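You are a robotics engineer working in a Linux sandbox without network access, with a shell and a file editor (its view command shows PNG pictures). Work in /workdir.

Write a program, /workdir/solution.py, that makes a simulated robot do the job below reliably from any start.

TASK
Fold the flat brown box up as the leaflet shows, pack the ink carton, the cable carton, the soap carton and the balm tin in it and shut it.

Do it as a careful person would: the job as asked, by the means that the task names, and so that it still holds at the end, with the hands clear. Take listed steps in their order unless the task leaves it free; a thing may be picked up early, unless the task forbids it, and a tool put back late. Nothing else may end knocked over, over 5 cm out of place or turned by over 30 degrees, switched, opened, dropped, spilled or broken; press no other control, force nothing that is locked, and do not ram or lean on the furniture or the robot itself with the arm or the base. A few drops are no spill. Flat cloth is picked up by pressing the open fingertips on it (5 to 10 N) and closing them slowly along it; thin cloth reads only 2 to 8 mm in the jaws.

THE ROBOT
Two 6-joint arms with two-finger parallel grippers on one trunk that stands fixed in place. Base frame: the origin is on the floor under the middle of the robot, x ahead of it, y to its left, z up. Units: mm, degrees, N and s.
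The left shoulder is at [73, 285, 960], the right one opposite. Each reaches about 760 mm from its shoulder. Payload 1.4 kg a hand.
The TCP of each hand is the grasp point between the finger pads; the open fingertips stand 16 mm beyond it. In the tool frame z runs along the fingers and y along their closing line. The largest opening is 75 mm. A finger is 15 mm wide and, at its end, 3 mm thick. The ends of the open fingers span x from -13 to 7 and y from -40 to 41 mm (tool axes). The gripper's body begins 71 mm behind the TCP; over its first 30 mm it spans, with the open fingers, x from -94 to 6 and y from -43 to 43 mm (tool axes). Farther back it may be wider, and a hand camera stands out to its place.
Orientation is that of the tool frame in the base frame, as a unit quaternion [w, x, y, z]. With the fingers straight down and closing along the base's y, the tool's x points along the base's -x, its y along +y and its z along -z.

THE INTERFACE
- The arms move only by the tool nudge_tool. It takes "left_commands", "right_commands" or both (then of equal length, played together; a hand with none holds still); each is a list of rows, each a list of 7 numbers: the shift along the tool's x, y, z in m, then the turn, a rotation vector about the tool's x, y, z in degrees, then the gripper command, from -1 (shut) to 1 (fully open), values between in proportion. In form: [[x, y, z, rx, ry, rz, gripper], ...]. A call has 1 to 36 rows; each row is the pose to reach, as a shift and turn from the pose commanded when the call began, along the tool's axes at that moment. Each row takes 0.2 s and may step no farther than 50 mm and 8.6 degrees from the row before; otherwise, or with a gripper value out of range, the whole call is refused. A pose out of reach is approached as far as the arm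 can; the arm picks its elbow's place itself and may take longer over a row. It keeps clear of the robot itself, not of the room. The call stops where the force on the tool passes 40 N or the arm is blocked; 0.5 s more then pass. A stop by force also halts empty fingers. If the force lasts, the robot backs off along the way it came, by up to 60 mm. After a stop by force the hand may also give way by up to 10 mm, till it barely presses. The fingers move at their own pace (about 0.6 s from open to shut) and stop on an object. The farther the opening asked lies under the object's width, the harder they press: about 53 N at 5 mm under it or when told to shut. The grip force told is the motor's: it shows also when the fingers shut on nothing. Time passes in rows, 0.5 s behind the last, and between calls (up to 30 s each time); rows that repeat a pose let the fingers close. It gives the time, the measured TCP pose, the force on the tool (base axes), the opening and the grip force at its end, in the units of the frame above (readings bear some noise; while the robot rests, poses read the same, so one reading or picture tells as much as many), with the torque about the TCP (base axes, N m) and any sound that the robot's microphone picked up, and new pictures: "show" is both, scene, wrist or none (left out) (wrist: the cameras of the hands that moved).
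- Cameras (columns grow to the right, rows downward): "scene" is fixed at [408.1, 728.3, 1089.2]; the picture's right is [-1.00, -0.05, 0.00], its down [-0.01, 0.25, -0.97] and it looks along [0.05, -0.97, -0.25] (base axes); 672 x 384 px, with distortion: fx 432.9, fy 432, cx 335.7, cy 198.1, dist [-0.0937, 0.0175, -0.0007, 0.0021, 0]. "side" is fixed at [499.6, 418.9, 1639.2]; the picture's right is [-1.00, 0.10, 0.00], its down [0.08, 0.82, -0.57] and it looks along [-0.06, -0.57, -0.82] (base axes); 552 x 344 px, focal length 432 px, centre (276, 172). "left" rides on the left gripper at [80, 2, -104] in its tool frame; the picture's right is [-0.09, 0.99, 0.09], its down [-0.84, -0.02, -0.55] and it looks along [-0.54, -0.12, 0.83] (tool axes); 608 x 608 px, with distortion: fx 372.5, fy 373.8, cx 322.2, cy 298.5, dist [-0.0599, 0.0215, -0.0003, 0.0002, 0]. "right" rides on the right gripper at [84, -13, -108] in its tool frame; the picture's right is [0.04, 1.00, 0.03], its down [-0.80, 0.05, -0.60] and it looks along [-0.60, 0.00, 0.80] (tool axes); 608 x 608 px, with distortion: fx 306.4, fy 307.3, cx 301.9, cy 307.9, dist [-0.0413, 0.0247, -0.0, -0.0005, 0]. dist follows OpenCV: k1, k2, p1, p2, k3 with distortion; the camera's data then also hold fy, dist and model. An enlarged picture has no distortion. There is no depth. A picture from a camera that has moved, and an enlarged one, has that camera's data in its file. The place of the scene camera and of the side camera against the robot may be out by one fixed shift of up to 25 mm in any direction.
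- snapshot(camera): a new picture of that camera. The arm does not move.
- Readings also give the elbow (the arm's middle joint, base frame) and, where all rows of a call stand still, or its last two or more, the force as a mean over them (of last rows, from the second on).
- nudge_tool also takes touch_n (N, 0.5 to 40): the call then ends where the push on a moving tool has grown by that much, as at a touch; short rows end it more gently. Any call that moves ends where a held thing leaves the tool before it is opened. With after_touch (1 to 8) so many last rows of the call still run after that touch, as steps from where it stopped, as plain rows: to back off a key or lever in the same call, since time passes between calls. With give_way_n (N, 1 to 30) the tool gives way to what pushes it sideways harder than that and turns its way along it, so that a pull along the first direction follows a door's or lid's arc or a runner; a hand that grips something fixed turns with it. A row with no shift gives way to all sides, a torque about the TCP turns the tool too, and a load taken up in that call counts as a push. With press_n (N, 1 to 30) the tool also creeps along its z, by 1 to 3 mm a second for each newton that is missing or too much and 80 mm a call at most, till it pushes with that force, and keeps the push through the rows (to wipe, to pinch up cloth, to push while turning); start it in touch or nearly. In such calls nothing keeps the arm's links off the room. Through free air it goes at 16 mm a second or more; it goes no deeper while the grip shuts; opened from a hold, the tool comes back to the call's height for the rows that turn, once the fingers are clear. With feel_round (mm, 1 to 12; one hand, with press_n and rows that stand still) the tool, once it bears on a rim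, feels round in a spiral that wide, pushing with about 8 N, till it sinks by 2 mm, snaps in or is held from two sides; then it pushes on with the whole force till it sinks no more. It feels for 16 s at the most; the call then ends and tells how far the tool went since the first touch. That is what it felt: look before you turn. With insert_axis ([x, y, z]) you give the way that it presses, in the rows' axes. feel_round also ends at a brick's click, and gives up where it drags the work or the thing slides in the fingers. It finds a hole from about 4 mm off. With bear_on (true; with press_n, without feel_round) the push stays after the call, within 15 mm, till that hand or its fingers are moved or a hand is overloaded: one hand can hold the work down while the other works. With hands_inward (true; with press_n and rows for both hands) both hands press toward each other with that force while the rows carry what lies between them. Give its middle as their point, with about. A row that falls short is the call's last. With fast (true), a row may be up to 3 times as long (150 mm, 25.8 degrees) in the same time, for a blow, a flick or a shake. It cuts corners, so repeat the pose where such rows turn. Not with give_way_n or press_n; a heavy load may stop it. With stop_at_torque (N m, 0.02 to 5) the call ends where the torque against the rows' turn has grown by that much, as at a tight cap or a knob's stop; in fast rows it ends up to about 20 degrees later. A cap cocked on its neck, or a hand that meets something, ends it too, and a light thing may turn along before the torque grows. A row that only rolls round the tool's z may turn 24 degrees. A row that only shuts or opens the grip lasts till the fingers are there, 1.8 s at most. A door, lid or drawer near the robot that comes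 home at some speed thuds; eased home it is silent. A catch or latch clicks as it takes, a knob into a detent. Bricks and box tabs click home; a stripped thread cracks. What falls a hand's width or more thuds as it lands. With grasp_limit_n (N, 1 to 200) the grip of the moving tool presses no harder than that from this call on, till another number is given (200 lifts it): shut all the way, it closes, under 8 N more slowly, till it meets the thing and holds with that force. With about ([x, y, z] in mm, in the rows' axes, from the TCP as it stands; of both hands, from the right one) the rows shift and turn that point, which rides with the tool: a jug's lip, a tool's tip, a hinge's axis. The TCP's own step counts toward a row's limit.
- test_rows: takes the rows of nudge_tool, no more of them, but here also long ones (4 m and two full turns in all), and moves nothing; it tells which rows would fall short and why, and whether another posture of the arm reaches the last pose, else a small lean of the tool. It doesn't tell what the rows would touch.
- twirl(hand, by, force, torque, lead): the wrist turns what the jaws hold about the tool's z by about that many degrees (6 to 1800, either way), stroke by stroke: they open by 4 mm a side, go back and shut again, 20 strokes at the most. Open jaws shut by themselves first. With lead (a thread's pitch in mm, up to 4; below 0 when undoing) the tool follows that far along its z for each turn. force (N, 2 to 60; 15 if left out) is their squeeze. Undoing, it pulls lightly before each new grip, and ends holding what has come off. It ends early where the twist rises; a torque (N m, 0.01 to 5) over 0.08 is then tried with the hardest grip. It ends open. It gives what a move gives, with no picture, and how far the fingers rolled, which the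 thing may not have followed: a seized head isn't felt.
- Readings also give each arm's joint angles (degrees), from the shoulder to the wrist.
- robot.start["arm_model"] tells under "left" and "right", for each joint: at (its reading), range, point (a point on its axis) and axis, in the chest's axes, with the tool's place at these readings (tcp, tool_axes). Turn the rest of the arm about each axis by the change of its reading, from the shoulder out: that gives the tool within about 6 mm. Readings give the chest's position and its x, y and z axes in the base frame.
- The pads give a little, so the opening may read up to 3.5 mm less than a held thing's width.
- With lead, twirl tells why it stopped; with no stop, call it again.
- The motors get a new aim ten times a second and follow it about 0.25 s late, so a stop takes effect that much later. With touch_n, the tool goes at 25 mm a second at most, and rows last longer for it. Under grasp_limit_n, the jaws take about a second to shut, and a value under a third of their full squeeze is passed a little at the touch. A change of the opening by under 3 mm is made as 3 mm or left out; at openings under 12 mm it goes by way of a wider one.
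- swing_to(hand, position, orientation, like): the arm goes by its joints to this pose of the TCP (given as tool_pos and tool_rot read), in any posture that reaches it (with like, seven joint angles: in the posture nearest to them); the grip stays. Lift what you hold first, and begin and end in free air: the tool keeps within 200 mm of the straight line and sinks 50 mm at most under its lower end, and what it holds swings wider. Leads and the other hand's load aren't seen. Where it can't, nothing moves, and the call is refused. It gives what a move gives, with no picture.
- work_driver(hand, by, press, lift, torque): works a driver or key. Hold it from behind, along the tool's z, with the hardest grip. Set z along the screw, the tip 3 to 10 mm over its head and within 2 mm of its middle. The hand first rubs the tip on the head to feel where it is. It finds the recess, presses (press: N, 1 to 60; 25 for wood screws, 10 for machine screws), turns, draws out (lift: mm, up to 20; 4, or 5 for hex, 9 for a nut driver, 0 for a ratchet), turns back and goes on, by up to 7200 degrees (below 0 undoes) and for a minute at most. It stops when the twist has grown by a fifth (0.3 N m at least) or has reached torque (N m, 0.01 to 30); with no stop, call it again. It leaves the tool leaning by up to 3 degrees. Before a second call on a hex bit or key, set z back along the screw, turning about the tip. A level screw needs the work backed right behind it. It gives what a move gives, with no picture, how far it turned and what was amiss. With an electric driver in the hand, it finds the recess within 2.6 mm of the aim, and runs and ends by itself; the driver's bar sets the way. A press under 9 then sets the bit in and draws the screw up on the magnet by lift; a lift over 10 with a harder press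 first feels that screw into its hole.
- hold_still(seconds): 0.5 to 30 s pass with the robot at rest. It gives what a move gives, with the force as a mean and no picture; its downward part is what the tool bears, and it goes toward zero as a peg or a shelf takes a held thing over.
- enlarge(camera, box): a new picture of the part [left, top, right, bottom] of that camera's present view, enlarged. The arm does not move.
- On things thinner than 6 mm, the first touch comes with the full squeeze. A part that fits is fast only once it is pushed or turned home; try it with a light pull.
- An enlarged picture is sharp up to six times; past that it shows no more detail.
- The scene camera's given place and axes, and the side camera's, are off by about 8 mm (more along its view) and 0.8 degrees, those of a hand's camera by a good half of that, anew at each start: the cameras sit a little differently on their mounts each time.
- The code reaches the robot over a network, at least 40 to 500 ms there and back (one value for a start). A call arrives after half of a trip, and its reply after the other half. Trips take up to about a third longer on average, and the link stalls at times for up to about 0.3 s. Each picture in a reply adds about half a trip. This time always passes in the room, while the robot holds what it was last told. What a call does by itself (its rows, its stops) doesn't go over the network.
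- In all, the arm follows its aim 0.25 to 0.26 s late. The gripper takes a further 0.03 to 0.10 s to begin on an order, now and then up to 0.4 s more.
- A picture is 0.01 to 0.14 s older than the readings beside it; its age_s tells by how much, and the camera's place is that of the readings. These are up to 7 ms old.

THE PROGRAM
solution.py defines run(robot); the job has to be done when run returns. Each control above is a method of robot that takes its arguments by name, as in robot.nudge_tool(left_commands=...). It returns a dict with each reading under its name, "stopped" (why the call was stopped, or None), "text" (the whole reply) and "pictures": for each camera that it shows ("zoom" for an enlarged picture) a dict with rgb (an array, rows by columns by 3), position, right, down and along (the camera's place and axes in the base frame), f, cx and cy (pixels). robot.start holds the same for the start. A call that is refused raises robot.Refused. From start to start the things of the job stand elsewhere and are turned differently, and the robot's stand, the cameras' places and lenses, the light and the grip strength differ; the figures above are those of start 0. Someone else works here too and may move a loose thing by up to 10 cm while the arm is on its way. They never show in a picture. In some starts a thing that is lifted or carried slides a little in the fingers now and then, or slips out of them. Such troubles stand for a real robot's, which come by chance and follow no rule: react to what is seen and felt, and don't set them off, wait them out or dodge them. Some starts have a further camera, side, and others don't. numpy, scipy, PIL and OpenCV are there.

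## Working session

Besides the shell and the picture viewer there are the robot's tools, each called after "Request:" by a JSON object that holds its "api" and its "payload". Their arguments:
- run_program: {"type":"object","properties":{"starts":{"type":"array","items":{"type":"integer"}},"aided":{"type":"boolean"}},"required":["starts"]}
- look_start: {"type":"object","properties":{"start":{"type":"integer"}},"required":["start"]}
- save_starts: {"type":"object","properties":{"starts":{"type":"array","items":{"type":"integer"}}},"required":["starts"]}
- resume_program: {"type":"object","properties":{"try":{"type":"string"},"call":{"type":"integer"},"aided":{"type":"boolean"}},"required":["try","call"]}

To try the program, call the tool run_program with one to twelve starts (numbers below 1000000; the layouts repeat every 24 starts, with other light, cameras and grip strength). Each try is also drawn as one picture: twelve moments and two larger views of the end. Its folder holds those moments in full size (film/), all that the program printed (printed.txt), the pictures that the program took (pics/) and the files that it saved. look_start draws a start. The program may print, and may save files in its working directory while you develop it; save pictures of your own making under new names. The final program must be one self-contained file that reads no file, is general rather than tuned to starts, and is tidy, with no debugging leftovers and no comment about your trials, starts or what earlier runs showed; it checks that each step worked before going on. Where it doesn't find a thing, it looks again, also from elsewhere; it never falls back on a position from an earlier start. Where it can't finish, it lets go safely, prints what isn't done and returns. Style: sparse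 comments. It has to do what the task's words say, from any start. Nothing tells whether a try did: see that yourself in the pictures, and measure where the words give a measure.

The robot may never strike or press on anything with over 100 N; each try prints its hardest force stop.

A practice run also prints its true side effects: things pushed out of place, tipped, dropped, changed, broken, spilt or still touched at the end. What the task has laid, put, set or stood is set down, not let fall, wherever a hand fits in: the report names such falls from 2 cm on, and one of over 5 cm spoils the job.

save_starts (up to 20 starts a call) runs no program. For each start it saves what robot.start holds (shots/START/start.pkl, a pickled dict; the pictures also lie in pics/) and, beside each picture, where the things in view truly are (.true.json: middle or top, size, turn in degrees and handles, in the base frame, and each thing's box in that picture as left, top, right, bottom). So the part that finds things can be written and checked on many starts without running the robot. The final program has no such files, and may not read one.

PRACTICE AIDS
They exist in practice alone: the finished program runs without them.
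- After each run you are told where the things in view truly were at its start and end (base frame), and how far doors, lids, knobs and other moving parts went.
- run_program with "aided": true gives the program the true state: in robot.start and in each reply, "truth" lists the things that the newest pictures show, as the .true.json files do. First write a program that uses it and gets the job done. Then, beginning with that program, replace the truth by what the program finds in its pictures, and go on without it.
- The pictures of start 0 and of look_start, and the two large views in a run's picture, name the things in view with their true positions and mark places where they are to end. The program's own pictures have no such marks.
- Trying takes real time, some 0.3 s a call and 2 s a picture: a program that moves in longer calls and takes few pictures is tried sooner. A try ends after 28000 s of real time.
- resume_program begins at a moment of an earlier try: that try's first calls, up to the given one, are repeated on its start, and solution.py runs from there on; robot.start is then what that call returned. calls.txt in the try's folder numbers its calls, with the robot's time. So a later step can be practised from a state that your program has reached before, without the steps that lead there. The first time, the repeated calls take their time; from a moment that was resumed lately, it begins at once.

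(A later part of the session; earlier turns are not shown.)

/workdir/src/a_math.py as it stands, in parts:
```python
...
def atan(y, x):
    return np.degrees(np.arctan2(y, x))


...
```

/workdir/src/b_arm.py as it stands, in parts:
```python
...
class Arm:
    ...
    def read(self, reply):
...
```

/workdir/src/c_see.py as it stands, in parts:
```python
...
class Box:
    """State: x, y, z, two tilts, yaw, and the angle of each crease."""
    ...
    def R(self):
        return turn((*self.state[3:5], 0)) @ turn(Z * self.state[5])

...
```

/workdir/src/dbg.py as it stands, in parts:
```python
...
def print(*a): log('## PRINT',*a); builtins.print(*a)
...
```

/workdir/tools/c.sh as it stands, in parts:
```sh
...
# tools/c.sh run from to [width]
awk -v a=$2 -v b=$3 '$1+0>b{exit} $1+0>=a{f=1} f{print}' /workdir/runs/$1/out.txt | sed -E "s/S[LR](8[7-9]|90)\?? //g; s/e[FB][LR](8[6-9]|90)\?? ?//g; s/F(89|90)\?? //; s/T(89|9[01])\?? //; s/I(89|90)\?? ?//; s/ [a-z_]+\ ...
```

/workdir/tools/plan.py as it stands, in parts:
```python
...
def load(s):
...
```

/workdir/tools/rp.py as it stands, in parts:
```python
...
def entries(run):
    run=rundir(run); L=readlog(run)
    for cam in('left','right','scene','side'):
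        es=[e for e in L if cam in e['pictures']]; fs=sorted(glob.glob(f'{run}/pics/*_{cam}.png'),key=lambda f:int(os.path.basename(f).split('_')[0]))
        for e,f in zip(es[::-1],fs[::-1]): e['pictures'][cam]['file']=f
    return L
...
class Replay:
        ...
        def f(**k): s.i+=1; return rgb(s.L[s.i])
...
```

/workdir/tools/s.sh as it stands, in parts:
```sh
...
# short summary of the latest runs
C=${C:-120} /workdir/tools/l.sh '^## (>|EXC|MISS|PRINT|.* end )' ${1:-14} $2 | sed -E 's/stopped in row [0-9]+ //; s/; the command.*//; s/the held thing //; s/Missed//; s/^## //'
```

Request:
{"api": "run_program", "payload": {"starts": [0,1,2,3,5,6,8,10], "aided": true}}

```text
start 0: the program ran to its end; ended at 1043 s after 462 calls; force stops 0; side effects: none; picture: runs/061_start0/film.png
truly, at the start (base frame, mm): flat brown box middle [513.0, -147.0, 742.0], turned 78.0 degrees; ink carton middle [355.0, 115.0, 749.0], turned 169.0 degrees; flat brown box inside top [511.0, -147.0, 744.0], turned 78.0 degrees; cable carton middle [472.0, 96.0, 749.0], turned 160.0 degrees; soap carton middle [449.0, -369.0, 750.0], turned 72.0 degrees; balm tin middle [535.0, -343.0, 750.0], turned -176.0 degrees; flat brown box right lid wing middle [360.0, 0.0, 742.0], turned to 0.0 degrees (shut 90.0, open 0.0); flat brown box lid flap middle [259.0, -91.0, 742.0], turned to -0.0 degrees (shut 90.0, open 0.0); flat brown box lid middle [339.0, -109.0, 742.0], turned to 0.1 degrees (shut 90.0, open 0.0); flat brown box right back ear middle [450.0, -9.0, 742.0], turned to -0.0 degrees (shut 90.0, open 0.0); flat brown box back wall middle [423.0, -128.0, 742.0], turned to -0.1 degrees (shut 90.0, open 0.0); flat brown box left lid wing middle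 [312.0, -216.0, 742.0], turned to 0.0 degrees (shut 90.0, open 0.0); flat brown box right side middle [539.0, -29.0, 742.0], turned to -0.0 degrees (shut 90.0, open 0.0); flat brown box left back ear middle [397.0, -246.0, 742.0], turned to -0.0 degrees (shut 90.0, open 0.0); flat brown box left side middle [486.0, -266.0, 742.0], turned to -0.0 degrees (shut 90.0, open 0.0); flat brown box right front ear middle [629.0, -49.0, 742.0], turned to -0.0 degrees (shut 90.0, open 0.0)
truly, at the end (base frame, mm): flat brown box middle [367.0, -9.0, 742.0], turned -86.0 degrees; ink carton middle [377.0, -41.0, 752.0], turned -86.0 degrees; flat brown box inside top [369.0, -9.0, 744.0], turned -86.0 degrees; cable carton middle [376.0, 33.0, 752.0], turned -87.0 degrees; soap carton middle [380.0, -48.0, 770.0], turned 92.0 degrees; balm tin middle [383.0, 33.0, 769.0], turned -115.0 degrees; flat brown box right side middle [373.0, -106.0, 767.0], turned to 90.0 degrees (shut 90.0, open 0.0); flat brown box right lid wing middle [378.0, -100.0, 772.0], turned to 92.8 degrees (shut 90.0, open 0.0); flat brown box right front ear middle [308.0, -81.0, 767.0], turned to 89.6 degrees (shut 90.0, open 0.0); flat brown box left side middle [361.0, 87.0, 767.0], turned to 89.8 degrees (shut 90.0, open 0.0); flat brown box left lid wing middle [366.0, 82.0, 772.0], turned to 93.3 degrees (shut 90.0, open 0.0); flat brown box left front ear middle [299.0, 54.0, 767.0], turned to 89.6 degrees (shut 90.0, open 0.0); flat brown box right back ear middle [435.0, -73.0, 767.0], turned to 89.5 degrees (shut 90.0, open 0.0); flat brown box wall top middle [304.0, -14.0, 792.0], turned to 90.5 degrees (shut 90.0, open 0.0); flat brown box left back ear middle [426.0, 63.0, 767.0], turned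 to 89.4 degrees (shut 90.0, open 0.0); flat brown box front wall middle [300.0, -14.0, 767.0], turned to 89.4 degrees (shut 90.0, open 0.0)
truly, parts that move: flat brown box right lid wing turns from 90 (shut) to 0 (open) degrees: 0 at the start, 0 to 172 on the way, 92.8 at the end; flat brown box lid flap turns from 90 (shut) to 0 (open) degrees: -0 at the start, -0 to 110.8 on the way, 85.7 at the end; flat brown box lid turns from 90 (shut) to 0 (open) degrees: 0.1 at the start, 0 to 94 on the way, 94 at the end; flat brown box right back ear turns from 90 (shut) to 0 (open) degrees: -0 at the start, -71.2 to 144.4 on the way, 89.5 at the end; flat brown box back wall turns from 90 (shut) to 0 (open) degrees: -0.1 at the start, -0.9 to 90.5 on the way, 87.6 at the end; flat brown box left lid wing turns from 90 (shut) to 0 (open) degrees: 0 at the start, 0 to 159.1 on the way, 93.3 at the end; flat brown box right side turns from 90 (shut) to 0 (open) degrees: -0 at the start, -0 to 158.8 on the way, 90 at the end; flat brown box left back ear turns from 90 (shut) to 0 (open) degrees: -0 at the start, -70.8 to 152.2 on the way, 89.4 at the end

start 1: the program ran to its end; ended at 888 s after 373 calls; force stops 0; side effects: none; picture: runs/061_start1/film.png
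truly, at the start (base frame, mm): flat brown box middle [408.0, -52.0, 742.0], turned -101.0 degrees; ink carton middle [316.0, 234.0, 749.0], turned 39.0 degrees; flat brown box inside top [410.0, -52.0, 743.0], turned -101.0 degrees; cable carton middle [437.0, 270.0, 749.0], turned 11.0 degrees; soap carton middle [528.0, -237.0, 750.0], turned 112.0 degrees; balm tin middle [626.0, -198.0, 752.0], turned -93.0 degrees; flat brown box left front ear middle [340.0, 85.0, 742.0], turned to -0.0 degrees (shut 90.0, open 0.0); flat brown box left side middle [431.0, 68.0, 742.0], turned to -0.0 degrees (shut 90.0, open 0.0); flat brown box wall top middle [290.0, -29.0, 742.0], turned to 0.0 degrees (shut 90.0, open 0.0); flat brown box inner wall middle [263.0, -24.0, 742.0], turned to 0.0 degrees (shut 90.0, open 0.0); flat brown box front wall middle [318.0, -35.0, 742.0], turned to 0.0 degrees (shut 90.0, open 0.0); flat brown box left back ear middle [521.0, 51.0, 742.0], turned to 0.0 degrees (shut 90.0, open 0.0); flat brown box back wall middle [499.0, -69.0, 742.0], turned to -0.0 degrees (shut 90.0, open 0.0); flat brown box right front ear middle [295.0, -154.0, 742.0], turned to 0.0 degrees (shut 90.0, open 0.0); hub cover middle [544.0, 310.0, 754.0], turned 148.0 degrees; flat brown box right side middle [386.0, -171.0, 742.0], turned to 0.0 degrees (shut 90.0, open 0.0)
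truly, at the end (base frame, mm): flat brown box middle [364.0, -14.0, 742.0], turned -89.0 degrees; ink carton middle [373.0, -50.0, 752.0], turned 91.0 degrees; flat brown box inside top [366.0, -14.0, 743.0], turned -89.0 degrees; cable carton middle [372.0, 26.0, 752.0], turned 91.0 degrees; soap carton middle [378.0, -54.0, 769.0], turned 92.0 degrees; balm tin middle [377.0, 21.0, 769.0], turned -105.0 degrees; flat brown box right side middle [366.0, -111.0, 767.0], turned to 89.4 degrees (shut 90.0, open 0.0); flat brown box right lid wing middle [370.0, -105.0, 772.0], turned to 94.5 degrees (shut 90.0, open 0.0); flat brown box right front ear middle [302.0, -83.0, 767.0], turned to 89.6 degrees (shut 90.0, open 0.0); flat brown box left side middle [362.0, 83.0, 767.0], turned to 89.4 degrees (shut 90.0, open 0.0); flat brown box left lid wing middle [366.0, 76.0, 772.0], turned to 96.5 degrees (shut 90.0, open 0.0); flat brown box left front ear middle [299.0, 52.0, 767.0], turned to 89.6 degrees (shut 90.0, open 0.0); hub cover middle [544.0, 310.0, 754.0], turned 148.0 degrees; flat brown box right back ear middle [429.0, -82.0, 767.0], turned to 89.5 degrees (shut 90.0, open 0.0); flat brown box wall top middle [301.0, -15.0, 792.0], turned to 87.9 degrees (shut 90.0, open 0.0); flat brown box left back ear middle [426.0, 56.0, 767.0], turned to 89.7 degrees (shut 90.0, open 0.0)
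truly, parts that move: flat brown box left front ear turns from 90 (shut) to 0 (open) degrees: -0 at the start, -68.9 to 149.5 on the way, 89.6 at the end; flat brown box left side turns from 90 (shut) to 0 (open) degrees: -0 at the start, -0 to 158 on the way, 89.4 at the end; flat brown box wall top turns from 90 (shut) to 0 (open) degrees: 0 at the start, 0 to 98.3 on the way, 87.9 at the end; flat brown box inner wall turns from 90 (shut) to 0 (open) degrees: 0 at the start, 0 to 106.5 on the way, 91.3 at the end; flat brown box front wall turns from 90 (shut) to 0 (open) degrees: 0 at the start, 0 to 90.5 on the way, 89.4 at the end; flat brown box left back ear turns from 90 (shut) to 0 (open) degrees: 0 at the start, -68.8 to 144.8 on the way, 89.7 at the end; flat brown box back wall turns from 90 (shut) to 0 (open) degrees: -0 at the start, -0.9 to 90.5 on the way, 88.1 at the end; flat brown box right front ear turns from 90 (shut) to 0 (open) degrees: 0 at the start, -70.7 to 147.1 on the way, 89.6 at the end

start 2: the program ran to its end; ended at 960 s after 378 calls; force stops 0; side effects: none; picture: runs/061_start2/film.png
truly, at the start (base frame, mm): flat brown box middle [474.0, -48.0, 746.0], turned -90.0 degrees; ink carton middle [371.0, -267.0, 753.0], turned 23.0 degrees; flat brown box inside top [476.0, -48.0, 747.0], turned -90.0 degrees; cable carton middle [565.0, 179.0, 753.0], turned 54.0 degrees; soap carton middle [465.0, 219.0, 753.0], turned -168.0 degrees; balm tin middle [464.0, -268.0, 753.0], turned -96.0 degrees; flat brown box left front ear middle [382.0, 74.0, 746.0], turned to -0.0 degrees (shut 90.0, open 0.0); flat brown box inner wall middle [326.0, -47.0, 746.0], turned to -0.0 degrees (shut 90.0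, open 0.0); flat brown box wall top middle [354.0, -47.0, 746.0], turned to -0.0 degrees (shut 90.0, open 0.0); flat brown box front wall middle [382.0, -47.0, 746.0], turned to -0.0 degrees (shut 90.0, open 0.0); flat brown box left side middle [475.0, 74.0, 746.0], turned to 0.0 degrees (shut 90.0, open 0.0); flat brown box right front ear middle [381.0, -169.0, 746.0], turned to -0.0 degrees (shut 90.0, open 0.0); flat brown box right side middle [473.0, -170.0, 746.0], turned to 0.0 degrees (shut 90.0, open 0.0); flat brown box left back ear middle [566.0, 73.0, 746.0], turned to 0.0 degrees (shut 90.0, open 0.0); flat brown box back wall middle [566.0, -49.0, 746.0], turned to -0.0 degrees (shut 90.0, open 0.0); flat brown box right back ear middle [564.0, -170.0, 746.0], turned to 0.0 degrees (shut 90.0, open 0.0)
truly, at the end (base frame, mm): flat brown box middle [380.0, -3.0, 746.0], turned -88.0 degrees; ink carton middle [387.0, -42.0, 756.0], turned 91.0 degrees; flat brown box inside top [382.0, -3.0, 747.0], turned -88.0 degrees; cable carton middle [391.0, 39.0, 756.0], turned 91.0 degrees; soap carton middle [392.0, -35.0, 774.0], turned -90.0 degrees; balm tin middle [396.0, 35.0, 774.0], turned -99.0 degrees; flat brown box right side middle [382.0, -100.0, 771.0], turned to 89.3 degrees (shut 90.0, open 0.0); flat brown box right lid wing middle [386.0, -94.0, 777.0], turned to 93.3 degrees (shut 90.0, open 0.0); flat brown box right front ear middle [318.0, -72.0, 771.0], turned to 89.6 degrees (shut 90.0, open 0.0); flat brown box left side middle [377.0, 94.0, 771.0], turned to 89.2 degrees (shut 90.0, open 0.0); flat brown box left lid wing middle [381.0, 86.0, 777.0], turned to 97.5 degrees (shut 90.0, open 0.0); flat brown box left front ear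 middle [315.0, 63.0, 771.0], turned to 89.6 degrees (shut 90.0, open 0.0); flat brown box right back ear middle [445.0, -70.0, 771.0], turned to 89.4 degrees (shut 90.0, open 0.0); flat brown box wall top middle [316.0, -5.0, 796.0], turned to 88.7 degrees (shut 90.0, open 0.0); flat brown box left back ear middle [441.0, 67.0, 771.0], turned to 89.4 degrees (shut 90.0, open 0.0); flat brown box lid flap middle [324.0, -5.0, 775.0], turned to 87.7 degrees (shut 90.0, open 0.0)
truly, parts that move: flat brown box left front ear turns from 90 (shut) to 0 (open) degrees: -0 at the start, -68.1 to 148.9 on the way, 89.6 at the end; flat brown box inner wall turns from 90 (shut) to 0 (open) degrees: -0 at the start, -0 to 110 on the way, 90.5 at the end; flat brown box wall top turns from 90 (shut) to 0 (open) degrees: -0 at the start, -0 to 97.9 on the way, 88.7 at the end; flat brown box front wall turns from 90 (shut) to 0 (open) degrees: -0 at the start, -0 to 90.6 on the way, 89.4 at the end; flat brown box left side turns from 90 (shut) to 0 (open) degrees: 0 at the start, 0 to 157.9 on the way, 89.2 at the end; flat brown box right front ear turns from 90 (shut) to 0 (open) degrees: -0 at the start, -70.7 to 151.3 on the way, 89.6 at the end; flat brown box right side turns from 90 (shut) to 0 (open) degrees: 0 at the start, 0 to 158.6 on the way, 89.3 at the end; flat brown box left back ear turns from 90 (shut) to 0 (open) degrees: 0 at the start, -68 to 147 on the way, 89.4 at the end

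start 3: the program ran to its end; ended at 954 s after 389 calls; force stops 0; side effects: none; picture: runs/061_start3/film.png
truly, at the start (base frame, mm): flat brown box middle [428.0, 166.0, 740.0], turned -70.0 degrees; ink carton middle [312.0, 352.0, 747.0], turned 75.0 degrees; flat brown box inside top [429.0, 167.0, 741.0], turned -70.0 degrees; cable carton middle [536.0, 362.0, 749.0], turned -78.0 degrees; soap carton middle [400.0, -81.0, 747.0], turned -45.0 degrees; balm tin middle [511.0, -34.0, 747.0], turned -42.0 degrees; flat brown box left front ear middle [300.0, 249.0, 740.0], turned to -0.0 degrees (shut 90.0, open 0.0); flat brown box left side middle [386.0, 281.0, 740.0], turned to -0.0 degrees (shut 90.0, open 0.0); flat brown box front wall middle [342.0, 135.0, 740.0], turned to -0.0 degrees (shut 90.0, open 0.0); flat brown box wall top middle [315.0, 125.0, 740.0], turned to 0.0 degrees (shut 90.0, open 0.0); flat brown box inner wall middle [289.0, 116.0, 740.0], turned to 0.0 degrees (shut 90.0, open 0.0); flat brown box left back ear middle [472.0, 312.0, 740.0], turned to 0.0 degrees (shut 90.0, open 0.0); flat brown box back wall middle [514.0, 197.0, 740.0], turned to -0.0 degrees (shut 90.0, open 0.0); flat brown box right front ear middle [382.0, 20.0, 740.0], turned to -0.0 degrees (shut 90.0, open 0.0); flat brown box right side middle [469.0, 52.0, 740.0], turned to 0.0 degrees (shut 90.0, open 0.0); flat brown box left lid wing middle [561.0, 332.0, 740.0], turned to -0.0 degrees (shut 90.0, open 0.0)
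truly, at the end (base frame, mm): flat brown box middle [361.0, 19.0, 740.0], turned -89.0 degrees; ink carton middle [366.0, -19.0, 750.0], turned 92.0 degrees; flat brown box inside top [362.0, 19.0, 741.0], turned -89.0 degrees; cable carton middle [371.0, 58.0, 750.0], turned -89.0 degrees; soap carton middle [371.0, -19.0, 768.0], turned 91.0 degrees; balm tin middle [371.0, 57.0, 768.0], turned -18.0 degrees; flat brown box left side middle [358.0, 115.0, 765.0], turned to 89.3 degrees (shut 90.0, open 0.0); flat brown box left lid wing middle [362.0, 109.0, 771.0], turned to 96.6 degrees (shut 90.0, open 0.0); flat brown box left front ear middle [296.0, 85.0, 765.0], turned to 89.6 degrees (shut 90.0, open 0.0); flat brown box right side middle [363.0, -78.0, 765.0], turned to 89.3 degrees (shut 90.0, open 0.0); flat brown box right lid wing middle [366.0, -72.0, 771.0], turned to 92.7 degrees (shut 90.0, open 0.0); flat brown box right front ear middle [299.0, -50.0, 765.0], turned to 89.6 degrees (shut 90.0, open 0.0); flat brown box left back ear middle [422.0, 89.0, 765.0], turned to 89.5 degrees (shut 90.0, open 0.0); flat brown box wall top middle [297.0, 17.0, 790.0], turned to 88.2 degrees (shut 90.0, open 0.0); flat brown box lid flap middle [305.0, 17.0, 768.0], turned to 88.0 degrees (shut 90.0, open 0.0); flat brown box front wall middle [294.0, 17.0, 765.0], turned to 89.4 degrees (shut 90.0, open 0.0)
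truly, parts that move: flat brown box left front ear turns from 90 (shut) to 0 (open) degrees: -0 at the start, -71.7 to 152.3 on the way, 89.6 at the end; flat brown box left side turns from 90 (shut) to 0 (open) degrees: -0 at the start, -0 to 158.9 on the way, 89.3 at the end; flat brown box front wall turns from 90 (shut) to 0 (open) degrees: -0 at the start, -0 to 90.6 on the way, 89.4 at the end; flat brown box wall top turns from 90 (shut) to 0 (open) degrees: 0 at the start, 0 to 98 on the way, 88.2 at the end; flat brown box inner wall turns from 90 (shut) to 0 (open) degrees: 0 at the start, 0 to 109.8 on the way, 91 at the end; flat brown box left back ear turns from 90 (shut) to 0 (open) degrees: 0 at the start, -71.7 to 151.9 on the way, 89.5 at the end; flat brown box back wall turns from 90 (shut) to 0 (open) degrees: -0 at the start, -0.9 to 90.5 on the way, 88.7 at the end; flat brown box right front ear turns from 90 (shut) to 0 (open) degrees: -0 at the start, -70.6 to 149 on the way, 89.6 at the end

start 5: the program ran to its end; ended at 939 s after 374 calls; force stops 0; side effects: none; picture: runs/061_start5/film.png
truly, at the start (base frame, mm): flat brown box middle [379.0, -51.0, 746.0], turned -128.0 degrees; ink carton middle [263.0, 143.0, 753.0], turned 43.0 degrees; flat brown box inside top [381.0, -52.0, 747.0], turned -128.0 degrees; cable carton middle [367.0, 119.0, 756.0], turned 63.0 degrees; soap carton middle [306.0, -299.0, 753.0], turned -161.0 degrees; balm tin middle [418.0, -337.0, 753.0], turned -82.0 degrees; flat brown box wall top middle [284.0, 23.0, 746.0], turned to -0.0 degrees (shut 90.0, open 0.0); flat brown box inner wall middle [262.0, 40.0, 746.0], turned to -0.0 degrees (shut 90.0, open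 0.0); flat brown box front wall middle [307.0, 5.0, 746.0], turned to -0.0 degrees (shut 90.0, open 0.0); flat brown box right back ear middle [378.0, -203.0, 746.0], turned to 0.0 degrees (shut 90.0, open 0.0); flat brown box right side middle [305.0, -147.0, 746.0], turned to 0.0 degrees (shut 90.0, open 0.0); flat brown box left front ear middle [380.0, 102.0, 746.0], turned to -0.0 degrees (shut 90.0, open 0.0); flat brown box right front ear middle [232.0, -91.0, 746.0], turned to -0.0 degrees (shut 90.0, open 0.0); flat brown box right lid wing middle [455.0, -249.0, 746.0], turned to 0.0 degrees (shut 90.0, open 0.0); flat brown box left side middle [454.0, 46.0, 746.0], turned to -0.0 degrees (shut 90.0, open 0.0); flat brown box back wall middle [452.0, -107.0, 746.0], turned to -0.0 degrees (shut 90.0, open 0.0)
truly, at the end (base frame, mm): flat brown box middle [372.0, -3.0, 746.0], turned -89.0 degrees; ink carton middle [382.0, -37.0, 756.0], turned 92.0 degrees; flat brown box inside top [374.0, -3.0, 747.0], turned -89.0 degrees; cable carton middle [383.0, 39.0, 756.0], turned 91.0 degrees; soap carton middle [384.0, -42.0, 774.0], turned -90.0 degrees; balm tin middle [386.0, 35.0, 774.0], turned -75.0 degrees; flat brown box right side middle [374.0, -100.0, 771.0], turned to 89.5 degrees (shut 90.0, open 0.0); flat brown box right lid wing middle [378.0, -94.0, 775.0], turned to 92.8 degrees (shut 90.0, open 0.0); flat brown box right front ear middle [310.0, -72.0, 771.0], turned to 89.6 degrees (shut 90.0, open 0.0); flat brown box left side middle [371.0, 94.0, 771.0], turned to 89.5 degrees (shut 90.0, open 0.0); flat brown box left lid wing middle [376.0, 86.0, 775.0], turned to 97.7 degrees (shut 90.0, open 0.0); flat brown box left front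 ear middle [308.0, 63.0, 771.0], turned to 89.6 degrees (shut 90.0, open 0.0); flat brown box right back ear middle [437.0, -71.0, 771.0], turned to 89.4 degrees (shut 90.0, open 0.0); flat brown box left back ear middle [435.0, 66.0, 771.0], turned to 89.5 degrees (shut 90.0, open 0.0); flat brown box wall top middle [309.0, -4.0, 796.0], turned to 89.2 degrees (shut 90.0, open 0.0); flat brown box front wall middle [306.0, -4.0, 771.0], turned to 89.4 degrees (shut 90.0, open 0.0)
truly, parts that move: flat brown box wall top turns from 90 (shut) to 0 (open) degrees: -0 at the start, -0 to 98.2 on the way, 89.2 at the end; flat brown box inner wall turns from 90 (shut) to 0 (open) degrees: -0 at the start, -0 to 109.6 on the way, 90 at the end; flat brown box front wall turns from 90 (shut) to 0 (open) degrees: -0 at the start, -0 to 90.5 on the way, 89.4 at the end; flat brown box right back ear turns from 90 (shut) to 0 (open) degrees: 0 at the start, -72.2 to 148.6 on the way, 89.4 at the end; flat brown box right side turns from 90 (shut) to 0 (open) degrees: 0 at the start, 0 to 159.1 on the way, 89.5 at the end; flat brown box left front ear turns from 90 (shut) to 0 (open) degrees: -0 at the start, -68.8 to 150.3 on the way, 89.6 at the end; flat brown box right front ear turns from 90 (shut) to 0 (open) degrees: -0 at the start, -72.2 to 152.1 on the way, 89.6 at the end; flat brown box right lid wing turns from 90 (shut) to 0 (open) degrees: 0 at the start, 0 to 172 on the way, 92.8 at the end

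start 6: the program ran to its end; ended at 981 s after 374 calls; force stops 0; side effects: none; picture: runs/061_start6/film.png
truly, at the start (base frame, mm): flat brown box middle [452.0, 73.0, 733.0], turned -99.0 degrees; ink carton middle [366.0, 351.0, 740.0], turned -75.0 degrees; flat brown box inside top [454.0, 73.0, 734.0], turned -99.0 degrees; cable carton middle [500.0, 330.0, 740.0], turned -91.0 degrees; soap carton middle [640.0, -132.0, 740.0], turned -160.0 degrees; balm tin middle [346.0, -127.0, 740.0], turned -175.0 degrees; flat brown box left front ear middle [380.0, 208.0, 733.0], turned to -0.0 degrees (shut 90.0, open 0.0); flat brown box right front ear middle [342.0, -32.0, 733.0], turned to -0.0 degrees (shut 90.0, open 0.0); flat brown box left side middle [472.0, 193.0, 733.0], turned to 0.0 degrees (shut 90.0, open 0.0); flat brown box wall top middle [334.0, 92.0, 733.0], turned to -0.0 degrees (shut 90.0, open 0.0); flat brown box inner wall middle [306.0, 97.0, 733.0], turned to -0.0 degrees (shut 90.0, open 0.0); flat brown box front wall middle [362.0, 88.0, 733.0], turned to -0.0 degrees (shut 90.0, open 0.0); flat brown box right side middle [433.0, -47.0, 733.0], turned to 0.0 degrees (shut 90.0, open 0.0); flat brown box left back ear middle [562.0, 179.0, 733.0], turned to 0.0 degrees (shut 90.0, open 0.0); flat brown box right back ear middle [523.0, -61.0, 733.0], turned to 0.0 degrees (shut 90.0, open 0.0); flat brown box back wall middle [543.0, 58.0, 733.0], turned to -0.0 degrees (shut 90.0, open 0.0)
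truly, at the end (base frame, mm): flat brown box middle [376.0, 17.0, 733.0], turned -90.0 degrees; ink carton middle [384.0, 57.0, 743.0], turned -91.0 degrees; flat brown box inside top [378.0, 17.0, 734.0], turned -90.0 degrees; cable carton middle [384.0, -19.0, 743.0], turned -90.0 degrees; soap carton middle [389.0, 54.0, 762.0], turned -91.0 degrees; balm tin middle [390.0, -23.0, 761.0], turned 133.0 degrees; flat brown box left side middle [376.0, 114.0, 758.0], turned to 89.4 degrees (shut 90.0, open 0.0); flat brown box left lid wing middle [380.0, 107.0, 763.0], turned to 96.7 degrees (shut 90.0, open 0.0); flat brown box left front ear middle [313.0, 85.0, 758.0], turned to 89.6 degrees (shut 90.0, open 0.0); hub cover middle [512.0, 441.0, 744.0], turned 106.0 degrees; flat brown box right side middle [376.0, -80.0, 758.0], turned to 89.4 degrees (shut 90.0, open 0.0); flat brown box right lid wing middle [380.0, -74.0, 763.0], turned to 92.3 degrees (shut 90.0, open 0.0); flat brown box right front ear middle [313.0, -50.0, 758.0], turned to 89.6 degrees (shut 90.0, open 0.0); flat brown box left back ear middle [440.0, 86.0, 758.0], turned to 89.9 degrees (shut 90.0, open 0.0); flat brown box wall top middle [313.0, 17.0, 783.0], turned to 88.8 degrees (shut 90.0, open 0.0); flat brown box front wall middle [309.0, 17.0, 758.0], turned to 89.4 degrees (shut 90.0, open 0.0)
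truly, parts that move: flat brown box left front ear turns from 90 (shut) to 0 (open) degrees: -0 at the start, -70.6 to 145.6 on the way, 89.6 at the end; flat brown box right front ear turns from 90 (shut) to 0 (open) degrees: -0 at the start, -71.1 to 148.5 on the way, 89.6 at the end; flat brown box left side turns from 90 (shut) to 0 (open) degrees: 0 at the start, 0 to 158.5 on the way, 89.4 at the end; flat brown box wall top turns from 90 (shut) to 0 (open) degrees: -0 at the start, -0 to 97.4 on the way, 88.8 at the end; flat brown box inner wall turns from 90 (shut) to 0 (open) degrees: -0 at the start, -0 to 108.9 on the way, 90.3 at the end; flat brown box front wall turns from 90 (shut) to 0 (open) degrees: -0 at the start, -0 to 90.5 on the way, 89.4 at the end; flat brown box right side turns from 90 (shut) to 0 (open) degrees: 0 at the start, 0 to 158.7 on the way, 89.4 at the end; flat brown box left back ear turns from 90 (shut) to 0 (open) degrees: 0 at the start, -70.5 to 148.4 on the way, 89.9 at the end

start 8: the program ran to its end; ended at 907 s after 370 calls; force stops 0; side effects: none; picture: runs/061_start8/film.png
truly, at the start (base frame, mm): flat brown box middle [296.0, -70.0, 738.0], turned -101.0 degrees; ink carton middle [489.0, -312.0, 745.0], turned -154.0 degrees; flat brown box inside top [297.0, -71.0, 739.0], turned -101.0 degrees; cable carton middle [318.0, 167.0, 745.0], turned -77.0 degrees; soap carton middle [297.0, -298.0, 745.0], turned -115.0 degrees; balm tin middle [441.0, 138.0, 746.0], turned 108.0 degrees; flat brown box right back ear middle [362.0, -207.0, 738.0], turned to -0.0 degrees (shut 90.0, open 0.0); flat brown box right side middle [272.0, -190.0, 738.0], turned to -0.0 degrees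 (shut 90.0, open 0.0); flat brown box right lid wing middle [452.0, -214.0, 738.0], turned to 0.0 degrees (shut 90.0, open 0.0); flat brown box back wall middle [386.0, -88.0, 738.0], turned to -0.1 degrees (shut 90.0, open 0.0); flat brown box left front ear middle [228.0, 67.0, 738.0], turned to -0.0 degrees (shut 90.0, open 0.0); flat brown box left side middle [319.0, 49.0, 738.0], turned to -0.0 degrees (shut 90.0, open 0.0); flat brown box right front ear middle [182.0, -172.0, 738.0], turned to -0.0 degrees (shut 90.0, open 0.0); flat brown box lid middle [471.0, -104.0, 738.0], turned to 0.1 degrees (shut 90.0, open 0.0); flat brown box front wall middle [205.0, -53.0, 738.0], turned to -0.1 degrees (shut 90.0, open 0.0); flat brown box wall top middle [178.0, -47.0, 738.0], turned to 0.0 degrees (shut 90.0, open 0.0)
truly, at the end (base frame, mm): flat brown box middle [372.0, -4.0, 738.0], turned -87.0 degrees; ink carton middle [381.0, -44.0, 748.0], turned -87.0 degrees; flat brown box inside top [374.0, -4.0, 739.0], turned -87.0 degrees; cable carton middle [382.0, 36.0, 748.0], turned -87.0 degrees; soap carton middle [382.0, -42.0, 765.0], turned -88.0 degrees; balm tin middle [383.0, 36.0, 766.0], turned 132.0 degrees; flat brown box right side middle [378.0, -101.0, 763.0], turned to 89.4 degrees (shut 90.0, open 0.0); flat brown box right lid wing middle [382.0, -95.0, 768.0], turned to 92.4 degrees (shut 90.0, open 0.0); flat brown box right front ear middle [313.0, -75.0, 763.0], turned to 89.6 degrees (shut 90.0, open 0.0); flat brown box left side middle [367.0, 93.0, 763.0], turned to 89.4 degrees (shut 90.0, open 0.0); flat brown box left lid wing middle [372.0, 89.0, 768.0], turned to 87.8 degrees (shut 90.0, open 0.0); flat brown box left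 front ear middle [306.0, 60.0, 763.0], turned to 89.6 degrees (shut 90.0, open 0.0); flat brown box right back ear middle [439.0, -69.0, 763.0], turned to 89.4 degrees (shut 90.0, open 0.0); flat brown box wall top middle [309.0, -7.0, 788.0], turned to 88.6 degrees (shut 90.0, open 0.0); flat brown box left back ear middle [432.0, 68.0, 763.0], turned to 89.5 degrees (shut 90.0, open 0.0); hub cover middle [579.0, 275.0, 748.0], turned 51.0 degrees
truly, parts that move: flat brown box right back ear turns from 90 (shut) to 0 (open) degrees: -0 at the start, -71.1 to 152.8 on the way, 89.4 at the end; flat brown box right side turns from 90 (shut) to 0 (open) degrees: -0 at the start, -0 to 158.7 on the way, 89.4 at the end; flat brown box right lid wing turns from 90 (shut) to 0 (open) degrees: 0 at the start, 0 to 172 on the way, 92.4 at the end; flat brown box back wall turns from 90 (shut) to 0 (open) degrees: -0.1 at the start, -0.9 to 90.5 on the way, 87.5 at the end; flat brown box left front ear turns from 90 (shut) to 0 (open) degrees: -0 at the start, -69 to 151.5 on the way, 89.6 at the end; flat brown box left side turns from 90 (shut) to 0 (open) degrees: -0 at the start, -0 to 158 on the way, 89.4 at the end; flat brown box right front ear turns from 90 (shut) to 0 (open) degrees: -0 at the start, -71.1 to 153.6 on the way, 89.6 at the end; flat brown box lid turns from 90 (shut) to 0 (open) degrees: 0.1 at the start, -0.1 to 93.2 on the way, 93.2 at the end

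start 10: the program ran to its end; ended at 488 s after 238 calls; force stops 0; side effects: none; picture: runs/061_start10/film.png
truly, at the start (base frame, mm): flat brown box middle [459.0, 74.0, 741.0], turned -117.0 degrees; ink carton middle [656.0, 254.0, 749.0], turned -121.0 degrees; flat brown box inside top [460.0, 73.0, 743.0], turned -117.0 degrees; cable carton middle [348.0, 398.0, 748.0], turned 151.0 degrees; soap carton middle [620.0, -167.0, 751.0], turned 19.0 degrees; balm tin middle [339.0, -127.0, 749.0], turned 2.0 degrees; flat brown box right front ear middle [321.0, 8.0, 741.0], turned to -0.0 degrees (shut 90.0, open 0.0); flat brown box inner wall middle [327.0, 141.0, 741.0], turned to 0.0 degrees (shut 90.0, open 0.0); flat brown box wall top middle [352.0, 129.0, 741.0], turned to 0.0 degrees (shut 90.0, open 0.0); flat brown box left front ear middle [432.0, 224.0, 741.0], turned to 0.0 degrees (shut 90.0, open 0.0); flat brown box front wall middle [377.0, 116.0, 741.0], turned to 0.0 degrees (shut 90.0, open 0.0); flat brown box right side middle [404.0, -34.0, 741.0], turned to -0.0 degrees (shut 90.0, open 0.0); flat brown box left side middle [514.0, 183.0, 741.0], turned to -0.0 degrees (shut 90.0, open 0.0); flat brown box right back ear middle [485.0, -75.0, 741.0], turned to 0.0 degrees (shut 90.0, open 0.0); flat brown box back wall middle [541.0, 33.0, 741.0], turned to 0.0 degrees (shut 90.0, open 0.0); flat brown box left back ear middle [595.0, 141.0, 741.0], turned to 0.0 degrees (shut 90.0, open 0.0)
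truly, at the end (base frame, mm): flat brown box middle [405.0, 27.0, 741.0], turned -93.0 degrees; ink carton middle [656.0, 254.0, 749.0], turned -121.0 degrees; flat brown box inside top [407.0, 27.0, 743.0], turned -93.0 degrees; cable carton middle [348.0, 398.0, 748.0], turned 151.0 degrees; soap carton middle [497.0, -196.0, 750.0], turned 92.0 degrees; balm tin middle [410.0, 323.0, 749.0], turned 59.0 degrees; flat brown box left front ear middle [320.0, 154.0, 741.0], turned to 0.0 degrees (shut 90.0, open 0.0); flat brown box right front ear middle [311.0, -82.0, 766.0], turned to -35.2 degrees (shut 90.0, open 0.0); flat brown box left side middle [412.0, 148.0, 741.0], turned to 0.1 degrees (shut 90.0, open 0.0); flat brown box right side middle [399.0, -71.0, 767.0], turned to 87.6 degrees (shut 90.0, open 0.0); flat brown box inner wall middle [257.0, 36.0, 741.0], turned to -0.0 degrees (shut 90.0, open 0.0); flat brown box wall top middle [285.0, 34.0, 741.0], turned to -0.0 degrees (shut 90.0, open 0.0); flat brown box right back ear middle [484.0, -92.0, 766.0], turned to -35.2 degrees (shut 90.0, open 0.0); flat brown box front wall middle [313.0, 32.0, 741.0], turned to 0.0 degrees (shut 90.0, open 0.0); flat brown box left back ear middle [504.0, 142.0, 741.0], turned to 0.1 degrees (shut 90.0, open 0.0); hub cover middle [632.0, 463.0, 752.0], turned 82.0 degrees
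truly, parts that move: flat brown box right front ear turns from 90 (shut) to 0 (open) degrees: -0 at the start, -70.1 to 0.1 on the way, -35.2 at the end; flat brown box inner wall turns from 90 (shut) to 0 (open) degrees: 0 at the start, 0 to 0 on the way, -0 at the end; flat brown box wall top turns from 90 (shut) to 0 (open) degrees: 0 at the start, 0 to 0 on the way, -0 at the end; flat brown box left front ear turns from 90 (shut) to 0 (open) degrees: 0 at the start, 0 to 0 on the way, 0 at the end; flat brown box front wall turns from 90 (shut) to 0 (open) degrees: 0 at the start, 0 to 0 on the way, 0 at the end; flat brown box right side turns from 90 (shut) to 0 (open) degrees: -0 at the start, -0 to 158.4 on the way, 87.6 at the end; flat brown box left side turns from 90 (shut) to 0 (open) degrees: -0 at the start, -0 to 0.2 on the way, 0.1 at the end; flat brown box right back ear turns from 90 (shut) to 0 (open) degrees: 0 at the start, -70 to 0.1 on the way, -35.2 at the end
Stopped: the finger slipped off the card's edge. Not done: folding the tray, raising the back wall, packing, shutting the lid.
```

```bash
cd /workdir; for s in 0 1 2 3 5 6 8 10; do echo == $s; grep -E '^## (>|EXC|MISS|PRINT|.* end )' runs/061_start$s/out.txt | sed -E "s/S[LR](8[7-9]|90)\?? //g; s/e[FB][LR](8[6-9]|90)\?? //g; s/stopped in row [0-9]+ //; s/; the command.*//; s/the held thing //" | cut -c4-110; done; grep -n -E 'touch|prise|/pin' runs/061_start10/out.txt | cut -d: -f2- | sed -E 's/ [a-z_]+\// /; s/ e[FB]R-?[0-9]+//g' | cut -c1-140 | head -40
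```

```text
== 0
> 296 at_workplace/roll_front heard: click, click
462 1043s end | 367,-9,742,-86,0 F89 T90 I89? B88? L94? fl86? wL93 wR93
== 1
> 214 roll_front/lock_front heard: click, click
373 888s end | 364,-14,742,-89,0 F89? T88 I91? B88? L93? fl87? wL96 wR94
== 2
> 206 at_workplace/roll_front (right hand): left the tool
> 212 roll_front/lock_front heard: click, click
> 245 shift/carry (left hand): left the tool
378 959s end | 380,-3,746,-88,0 F89? T89 I90? B88? L92? fl88 wL98 wR93
== 3
> 245 roll_front/lock_front heard: click, click
389 954s end | 361,19,740,-89,0 F89 T88 I91? B89? L92? fl88 wL97 wR93
== 5
> 232 roll_front/lock_front heard: click, click
374 939s end | 372,-3,746,-89,0 F89 T89 I90? B88? L94? fl86? wL98 wR93
== 6
> 220 at_workplace/roll_front (right hand): left the tool
> 222 at_workplace/roll_front (right hand): left the tool
> 228 roll_front/lock_front heard: click, click
374 981s end | 376,17,733,-90,0 F89 T89 I90? B88? L93? fl87? wL97 wR92
== 8
> 218 at_workplace/roll_front (right hand): left the tool
> 224 roll_front/lock_front heard: click, click
370 906s end | 372,-4,738,-87,0 F89? T89 I91? B88? L93? fl86? wL88 wR92
== 10
MISS 137 Missed("the finger slipped off the card's edge")
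MISS 169 Missed("the finger slipped off the card's edge")
MISS 201 Missed("the finger slipped off the card's edge")
PRINT Stopped: the finger slipped off the card's edge. Not done: folding the tray, raising the back wall, p
MISS 233 None
238 488s end | 405,27,741,-93,0 eFR-35 eBR-35
117 pin L -29,-4,-2 d -4,-4,-5 f -1,0,-17 g0 | 404,25,741,-94,0 
118 touch R 131,-2,2 d 2,-2,5 f -1,-1,-5 g50 | 404,25,741,-94,0 
119 touch R 131,-2,2 d 2,-2,8 f -2,-1,-10 g50 | 404,25,741,-94,0 
120 prise L -28,-3,-2 d -3,-3,-5 f 4,1,-16 g0 R 116,2,5 d -5,2,2 f -11,0,-4 g50 | 404,25,741,-94,0 
121 prise R 108,2,32 d -5,2,0 f -10,0,-3 g51 | 404,25,741,-94,0 SR32
122 prise R 129,0,19 d -3,0,1 f 0,0,-1 g50 | 404,25,741,-94,0 SR12
133 pin R 29,-2,-1 d 4,-2,-4 f 1,1,-17 g0 | 404,24,741,-94,0 SR88
134 touch L -132,-2,0 d -2,-2,3 f 0,0,-1 g50 | 404,24,741,-94,0 SR88
135 touch L -131,-2,0 d -1,-2,6 f 1,0,-7 g50 | 404,24,741,-94,0 SR88
136 prise L -116,3,3 d 6,3,3 f 11,0,-8 g51 R 27,-2,-1 d 2,-2,-4 f -3,2,-15 g0 | 404,24,741,-94,0 SR88
137 prise L -72,10,38 d 41,10,9 f 1,0,-1 g50 | 404,25,741,-94,0 SR88
165 pin R 26,-1,0 d 1,-1,-3 f 1,1,-18 g0 | 404,25,741,-94,0 SR88
166 touch L -131,-1,1 d -1,-1,3 f 0,0,-2 g50 | 404,25,741,-94,0 SR88
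167 touch L -131,-1,0 d -1,-1,6 f 1,0,-9 g50 | 404,25,741,-94,0 SR88
168 prise L -116,2,3 d 6,2,2 f 11,0,-6 g51 R 24,-2,0 d -1,-2,-3 f -4,1,-18 g0 | 404,25,741,-94,0 SR88
169 prise L -69,8,39 d 44,8,9 f 0,1,1 g50 | 404,25,741,-94,0 SR88
197 pin R 28,-2,-1 d 3,-2,-4 f 0,0,-21 g0 | 405,26,741,-94,0 SR88
198 touch L -132,-1,1 d -2,-1,3 f 0,0,-3 g50 | 405,26,741,-94,0 SR88
199 touch L -132,-1,0 d -2,-1,6 f 1,-1,-9 g50 | 405,26,741,-94,0 SR88
200 prise L -115,3,4 d 7,3,2 f 11,0,-7 g51 R 26,-2,1 d 1,-2,-2 f -5,1,-19 g0 | 405,26,741,-94,0 SR88
201 prise L -69,9,38 d 44,9,8 f 0,0,0 g50 | 405,26,741,-94,0 SR88
229 pin R 28,-1,-1 d 3,-1,-4 f 1,0,-19 g0 | 405,26,741,-94,0 SR88
230 touch L -130,-2,1 d 0,-2,3 f 0,0,-1 g51 | 405,26,741,-94,0 SR88
231 touch L -130,-2,0 d 0,-2,6 f 1,0,-9 g51 | 405,26,741,-94,0 SR88
232 prise L -116,0,3 d 5,0,1 f 10,0,-3 g50 R 26,-2,0 d 1,-2,-3 f -5,1,-19 g0 | 405,26,741,-94,0 SR88
233 prise L -70,9,38 d 43,9,8 f 0,0,0 g49 | 405,26,741,-94,0 SR88
```

View /workdir/runs/061_start0/film.png

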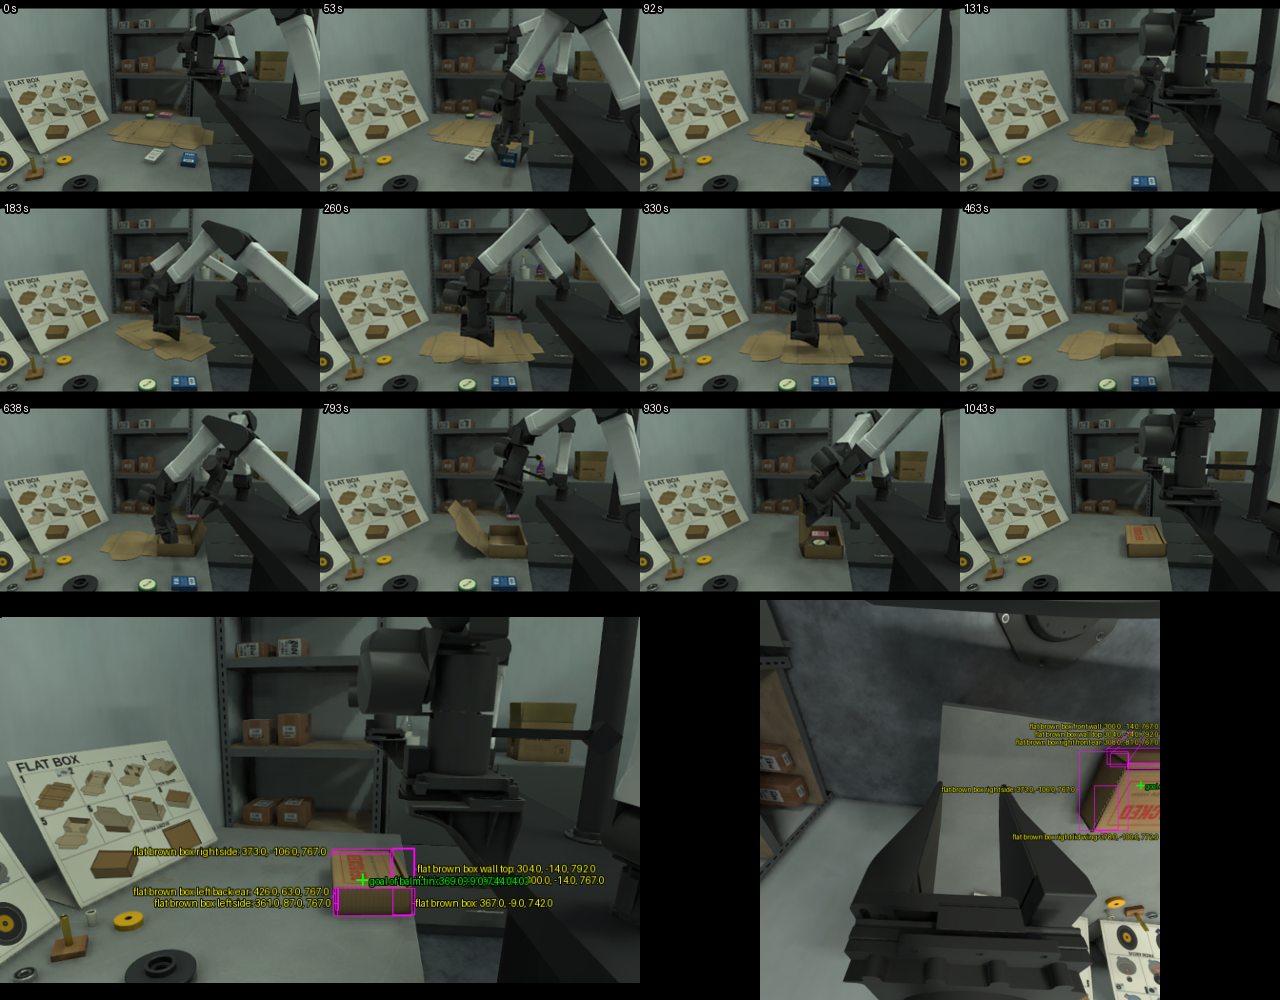

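```bash
cd /workdir; cat tools/rp.py | head -40; cat > /tmp/p.py <<'E'
import sys; sys.path.insert(0,'/workdir/tools')
from rp import *
for d in sorted(glob.glob('runs/06[01]_*'))+sorted(glob.glob('runs/058_start10')):
    run=d.split('/')[1]; E=entries(run); E={e['n']:e for e in E} if isinstance(E,list) else E
    sts=sorted(int(f.split('_')[-1][:-4]) for f in glob.glob(d+'/st_*.pkl')); out=[]
    for n,e in E.items():
        if e['tag'].endswith('/prise') and E[n-1]['tag'].endswith('touch'):
            st=pickle.load(open(f'{d}/st_{max(k for k in sts if k<n)}.pkl','rb'))
            name='right' if abs(np.array(e['right_tool_pos'])-E[n+1]['right_tool_pos']).max()>10 else 'left'
            a=Arm(name,1 if name=='right' else -1); S=st['arms'][a.side>0]; a.offsets,a.base=S['offsets'],S['base']; B=Box(st['job']['box'][2]['state']); r=[]
            for k in (n-1,n,n+1):
                a.q=None; a.read(E[k]); P=a.now; R=B.R.T@P.R; p=B.R.T@(P.p-B.p); y=R[:,1]*np.sign(R[0,1])*a.side; t=p+y*a.gap/2
                r.append((t[0]*a.side,t[2],-atan(R[0,2]*a.side,-R[2,2]),atan(R[1,2],-R[2,2])))
            T={t['name']:t for t in E[n+1].get('truth',[])}; now=T.get(f'flat brown box {name} side',{}).get('now',-1)
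            out.append(f"{name[0]} z{r[0][1]:.1f} ln{r[0][2]:.0f}>{r[1][2]:.1f} x{r[1][0]:.1f} dz{r[1][1]-r[0][1]:.1f} ={now:.0f}")
    print(run[1:3],run[9:],' | '.join(out))
E
python /tmp/p.py
```

```text
"""offline: G=prog(); views(run) gives (entry,job,View) for each picture, with the program's state at that time"""
import sys,os,glob,pickle,cv2,numpy as np,json
sys.path.insert(0,'/workdir/tools'); from lg import readlog
exec(''.join(open(f).read() for f in sorted(glob.glob('/workdir/src/[a-e]_*.py'))+['/workdir/src/dbg.py'])); print=log=builtins.print
def rundir(n): return sorted(glob.glob(f'/workdir/runs/{n}'))[0]
def entries(run):
    run=rundir(run); L=readlog(run)
    for cam in('left','right','scene','side'):
        es=[e for e in L if cam in e['pictures']]; fs=sorted(glob.glob(f'{run}/pics/*_{cam}.png'),key=lambda f:int(os.path.basename(f).split('_')[0]))
        for e,f in zip(es[::-1],fs[::-1]): e['pictures'][cam]['file']=f
    return L
def rgb(e):
    e=dict(e); e['pictures']={k:{**p,'rgb':cv2.imread(p['file'])[:,:,::-1].copy()} for k,p in e['pictures'].items() if 'file' in p}; return e
class Replay:
    Refused=Exception
    def __init__(s,run,n=0): s.L=[e for e in entries(run) if e['n']>=n]; s.start=[e for e in entries(run) if e['n']<=max(n,s.L[0]['n']) and 'left_tool_pos' in e][-1]; s.i=0
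    def __getattr__(s,name):
        def f(**k): s.i+=1; return rgb(s.L[s.i])
        return f
def truth(e): return {t['name'].replace('flat brown box ',''):t for t in e.get('truth',[])}
def views(run,pick=lambda e:True):
    L=entries(run); R=Replay.__new__(Replay); R.start=[e for e in L if 'left_tool_pos' in e][0]
    for e in L:
        if 'state' in e and pick(e):
            b=Body(R); j=Job(b)
            for a,d in zip(b.arms,e['state']['arms']): vars(a).update(thaw(d,b))
            vars(j).update(thaw(e['state']['job'],b))
            for a in b.arms:
                if a.name in e['pictures']: yield e,j,View(rgb(e)['pictures'][a.name],a,b.other(a))
def draw(v,box=None,text=''):
    im=np.clip(v.colours(),0,255).astype('u1')[:,:,::-1].copy(); cv2.drawContours(im,cv2.findContours(v.hidden,1,2)[0],-1,(255,0,0),1)
    if box:
        loc,ch,_=silhouette(v,box); P=box.place(loc,OWNER); u=v.project(P)
        for k in np.flatnonzero(v.faces(P)): cv2.circle(im,tuple(np.round(u[k]).astype(int).tolist()),1 if k in ch else 0,(0,255,0) if k in ch else (0,255,255),-1)
    cv2.putText(im,text,(4,20),0,.7,(0,255,255),2); return im
def mont(ims,cols=4,w=480,out='/tmp/m.png'):
    ims=[cv2.resize(i,(w,w*i.shape[0]//i.shape[1]),interpolation=cv2.INTER_AREA) for i in ims]; ims+=[ims[0]*0]*(-len(ims)%cols)
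    cv2.imwrite(out,np.vstack([np.hstack(ims[i:i+cols]) for i in range(0,len(ims),cols)]))
60 1 r z-3.4 ln8>9.2 x140.6 dz1.8 =31 | l z-3.0 ln8>9.6 x139.8 dz1.2 =33
60 10 r z-2.4 ln8>9.4 x140.2 dz2.3 =30 | l z-4.5 ln8>9.5 x139.8 dz2.3 =0 | l z-4.7 ln8>9.7 x139.5 dz2.1 =31
60 4 r z-3.5 ln8>9.4 x139.9 dz2.2 =32 | l z-4.8 ln8>9.3 x139.6 dz1.6 =31
60 6 
60 7 r z-4.2 ln8>9.3 x139.9 dz1.8 =32 | l z-3.9 ln8>9.2 x140.6 dz2.2 =30
60 9 r z-4.4 ln8>9.4 x140.1 dz2.0 =32 | l z-3.3 ln8>9.1 x140.4 dz1.8 =31
61 0 r z-2.5 ln8>9.3 x140.3 dz1.6 =32 | l z-4.7 ln8>9.3 x139.4 dz2.0 =31
61 1 r z-2.5 ln8>9.3 x140.5 dz1.2 =29 | l z-3.4 ln8>9.3 x140.0 dz1.4 =32
61 10 r z-2.1 ln8>9.3 x140.3 dz2.4 =32 | l z-4.2 ln8>9.5 x140.1 dz3.2 =0 | l z-4.1 ln8>9.7 x139.9 dz2.7 =0 | l z-4.1 ln8>9.8 x139.3 dz3.1 =0 | l z-4.0 ln8>9.7 x139.8 dz2.8 =0
61 2 r z-4.6 ln8>9.4 x140.0 dz2.3 =31 | l z-3.9 ln8>9.7 x138.4 dz1.6 =31
61 3 r z-4.6 ln8>9.1 x140.1 dz1.5 =33 | l z-3.9 ln8>9.2 x140.7 dz2.1 =31
61 5 r z-4.2 ln8>9.0 x141.3 dz2.2 =31 | l z-5.0 ln8>9.5 x139.7 dz1.8 =31
61 6 r z-4.0 ln8>9.4 x140.0 dz1.8 =32 | l z-1.6 ln8>9.4 x140.5 dz1.9 =33
61 8 r z-4.2 ln8>8.7 x140.9 dz1.3 =34 | l z-4.5 ln8>9.7 x139.0 dz1.5 =31
58 10 r z-1.5 ln8>9.4 x140.2 dz1.4 =30 | l z-4.0 ln8>9.5 x139.6 dz1.9 =34
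```

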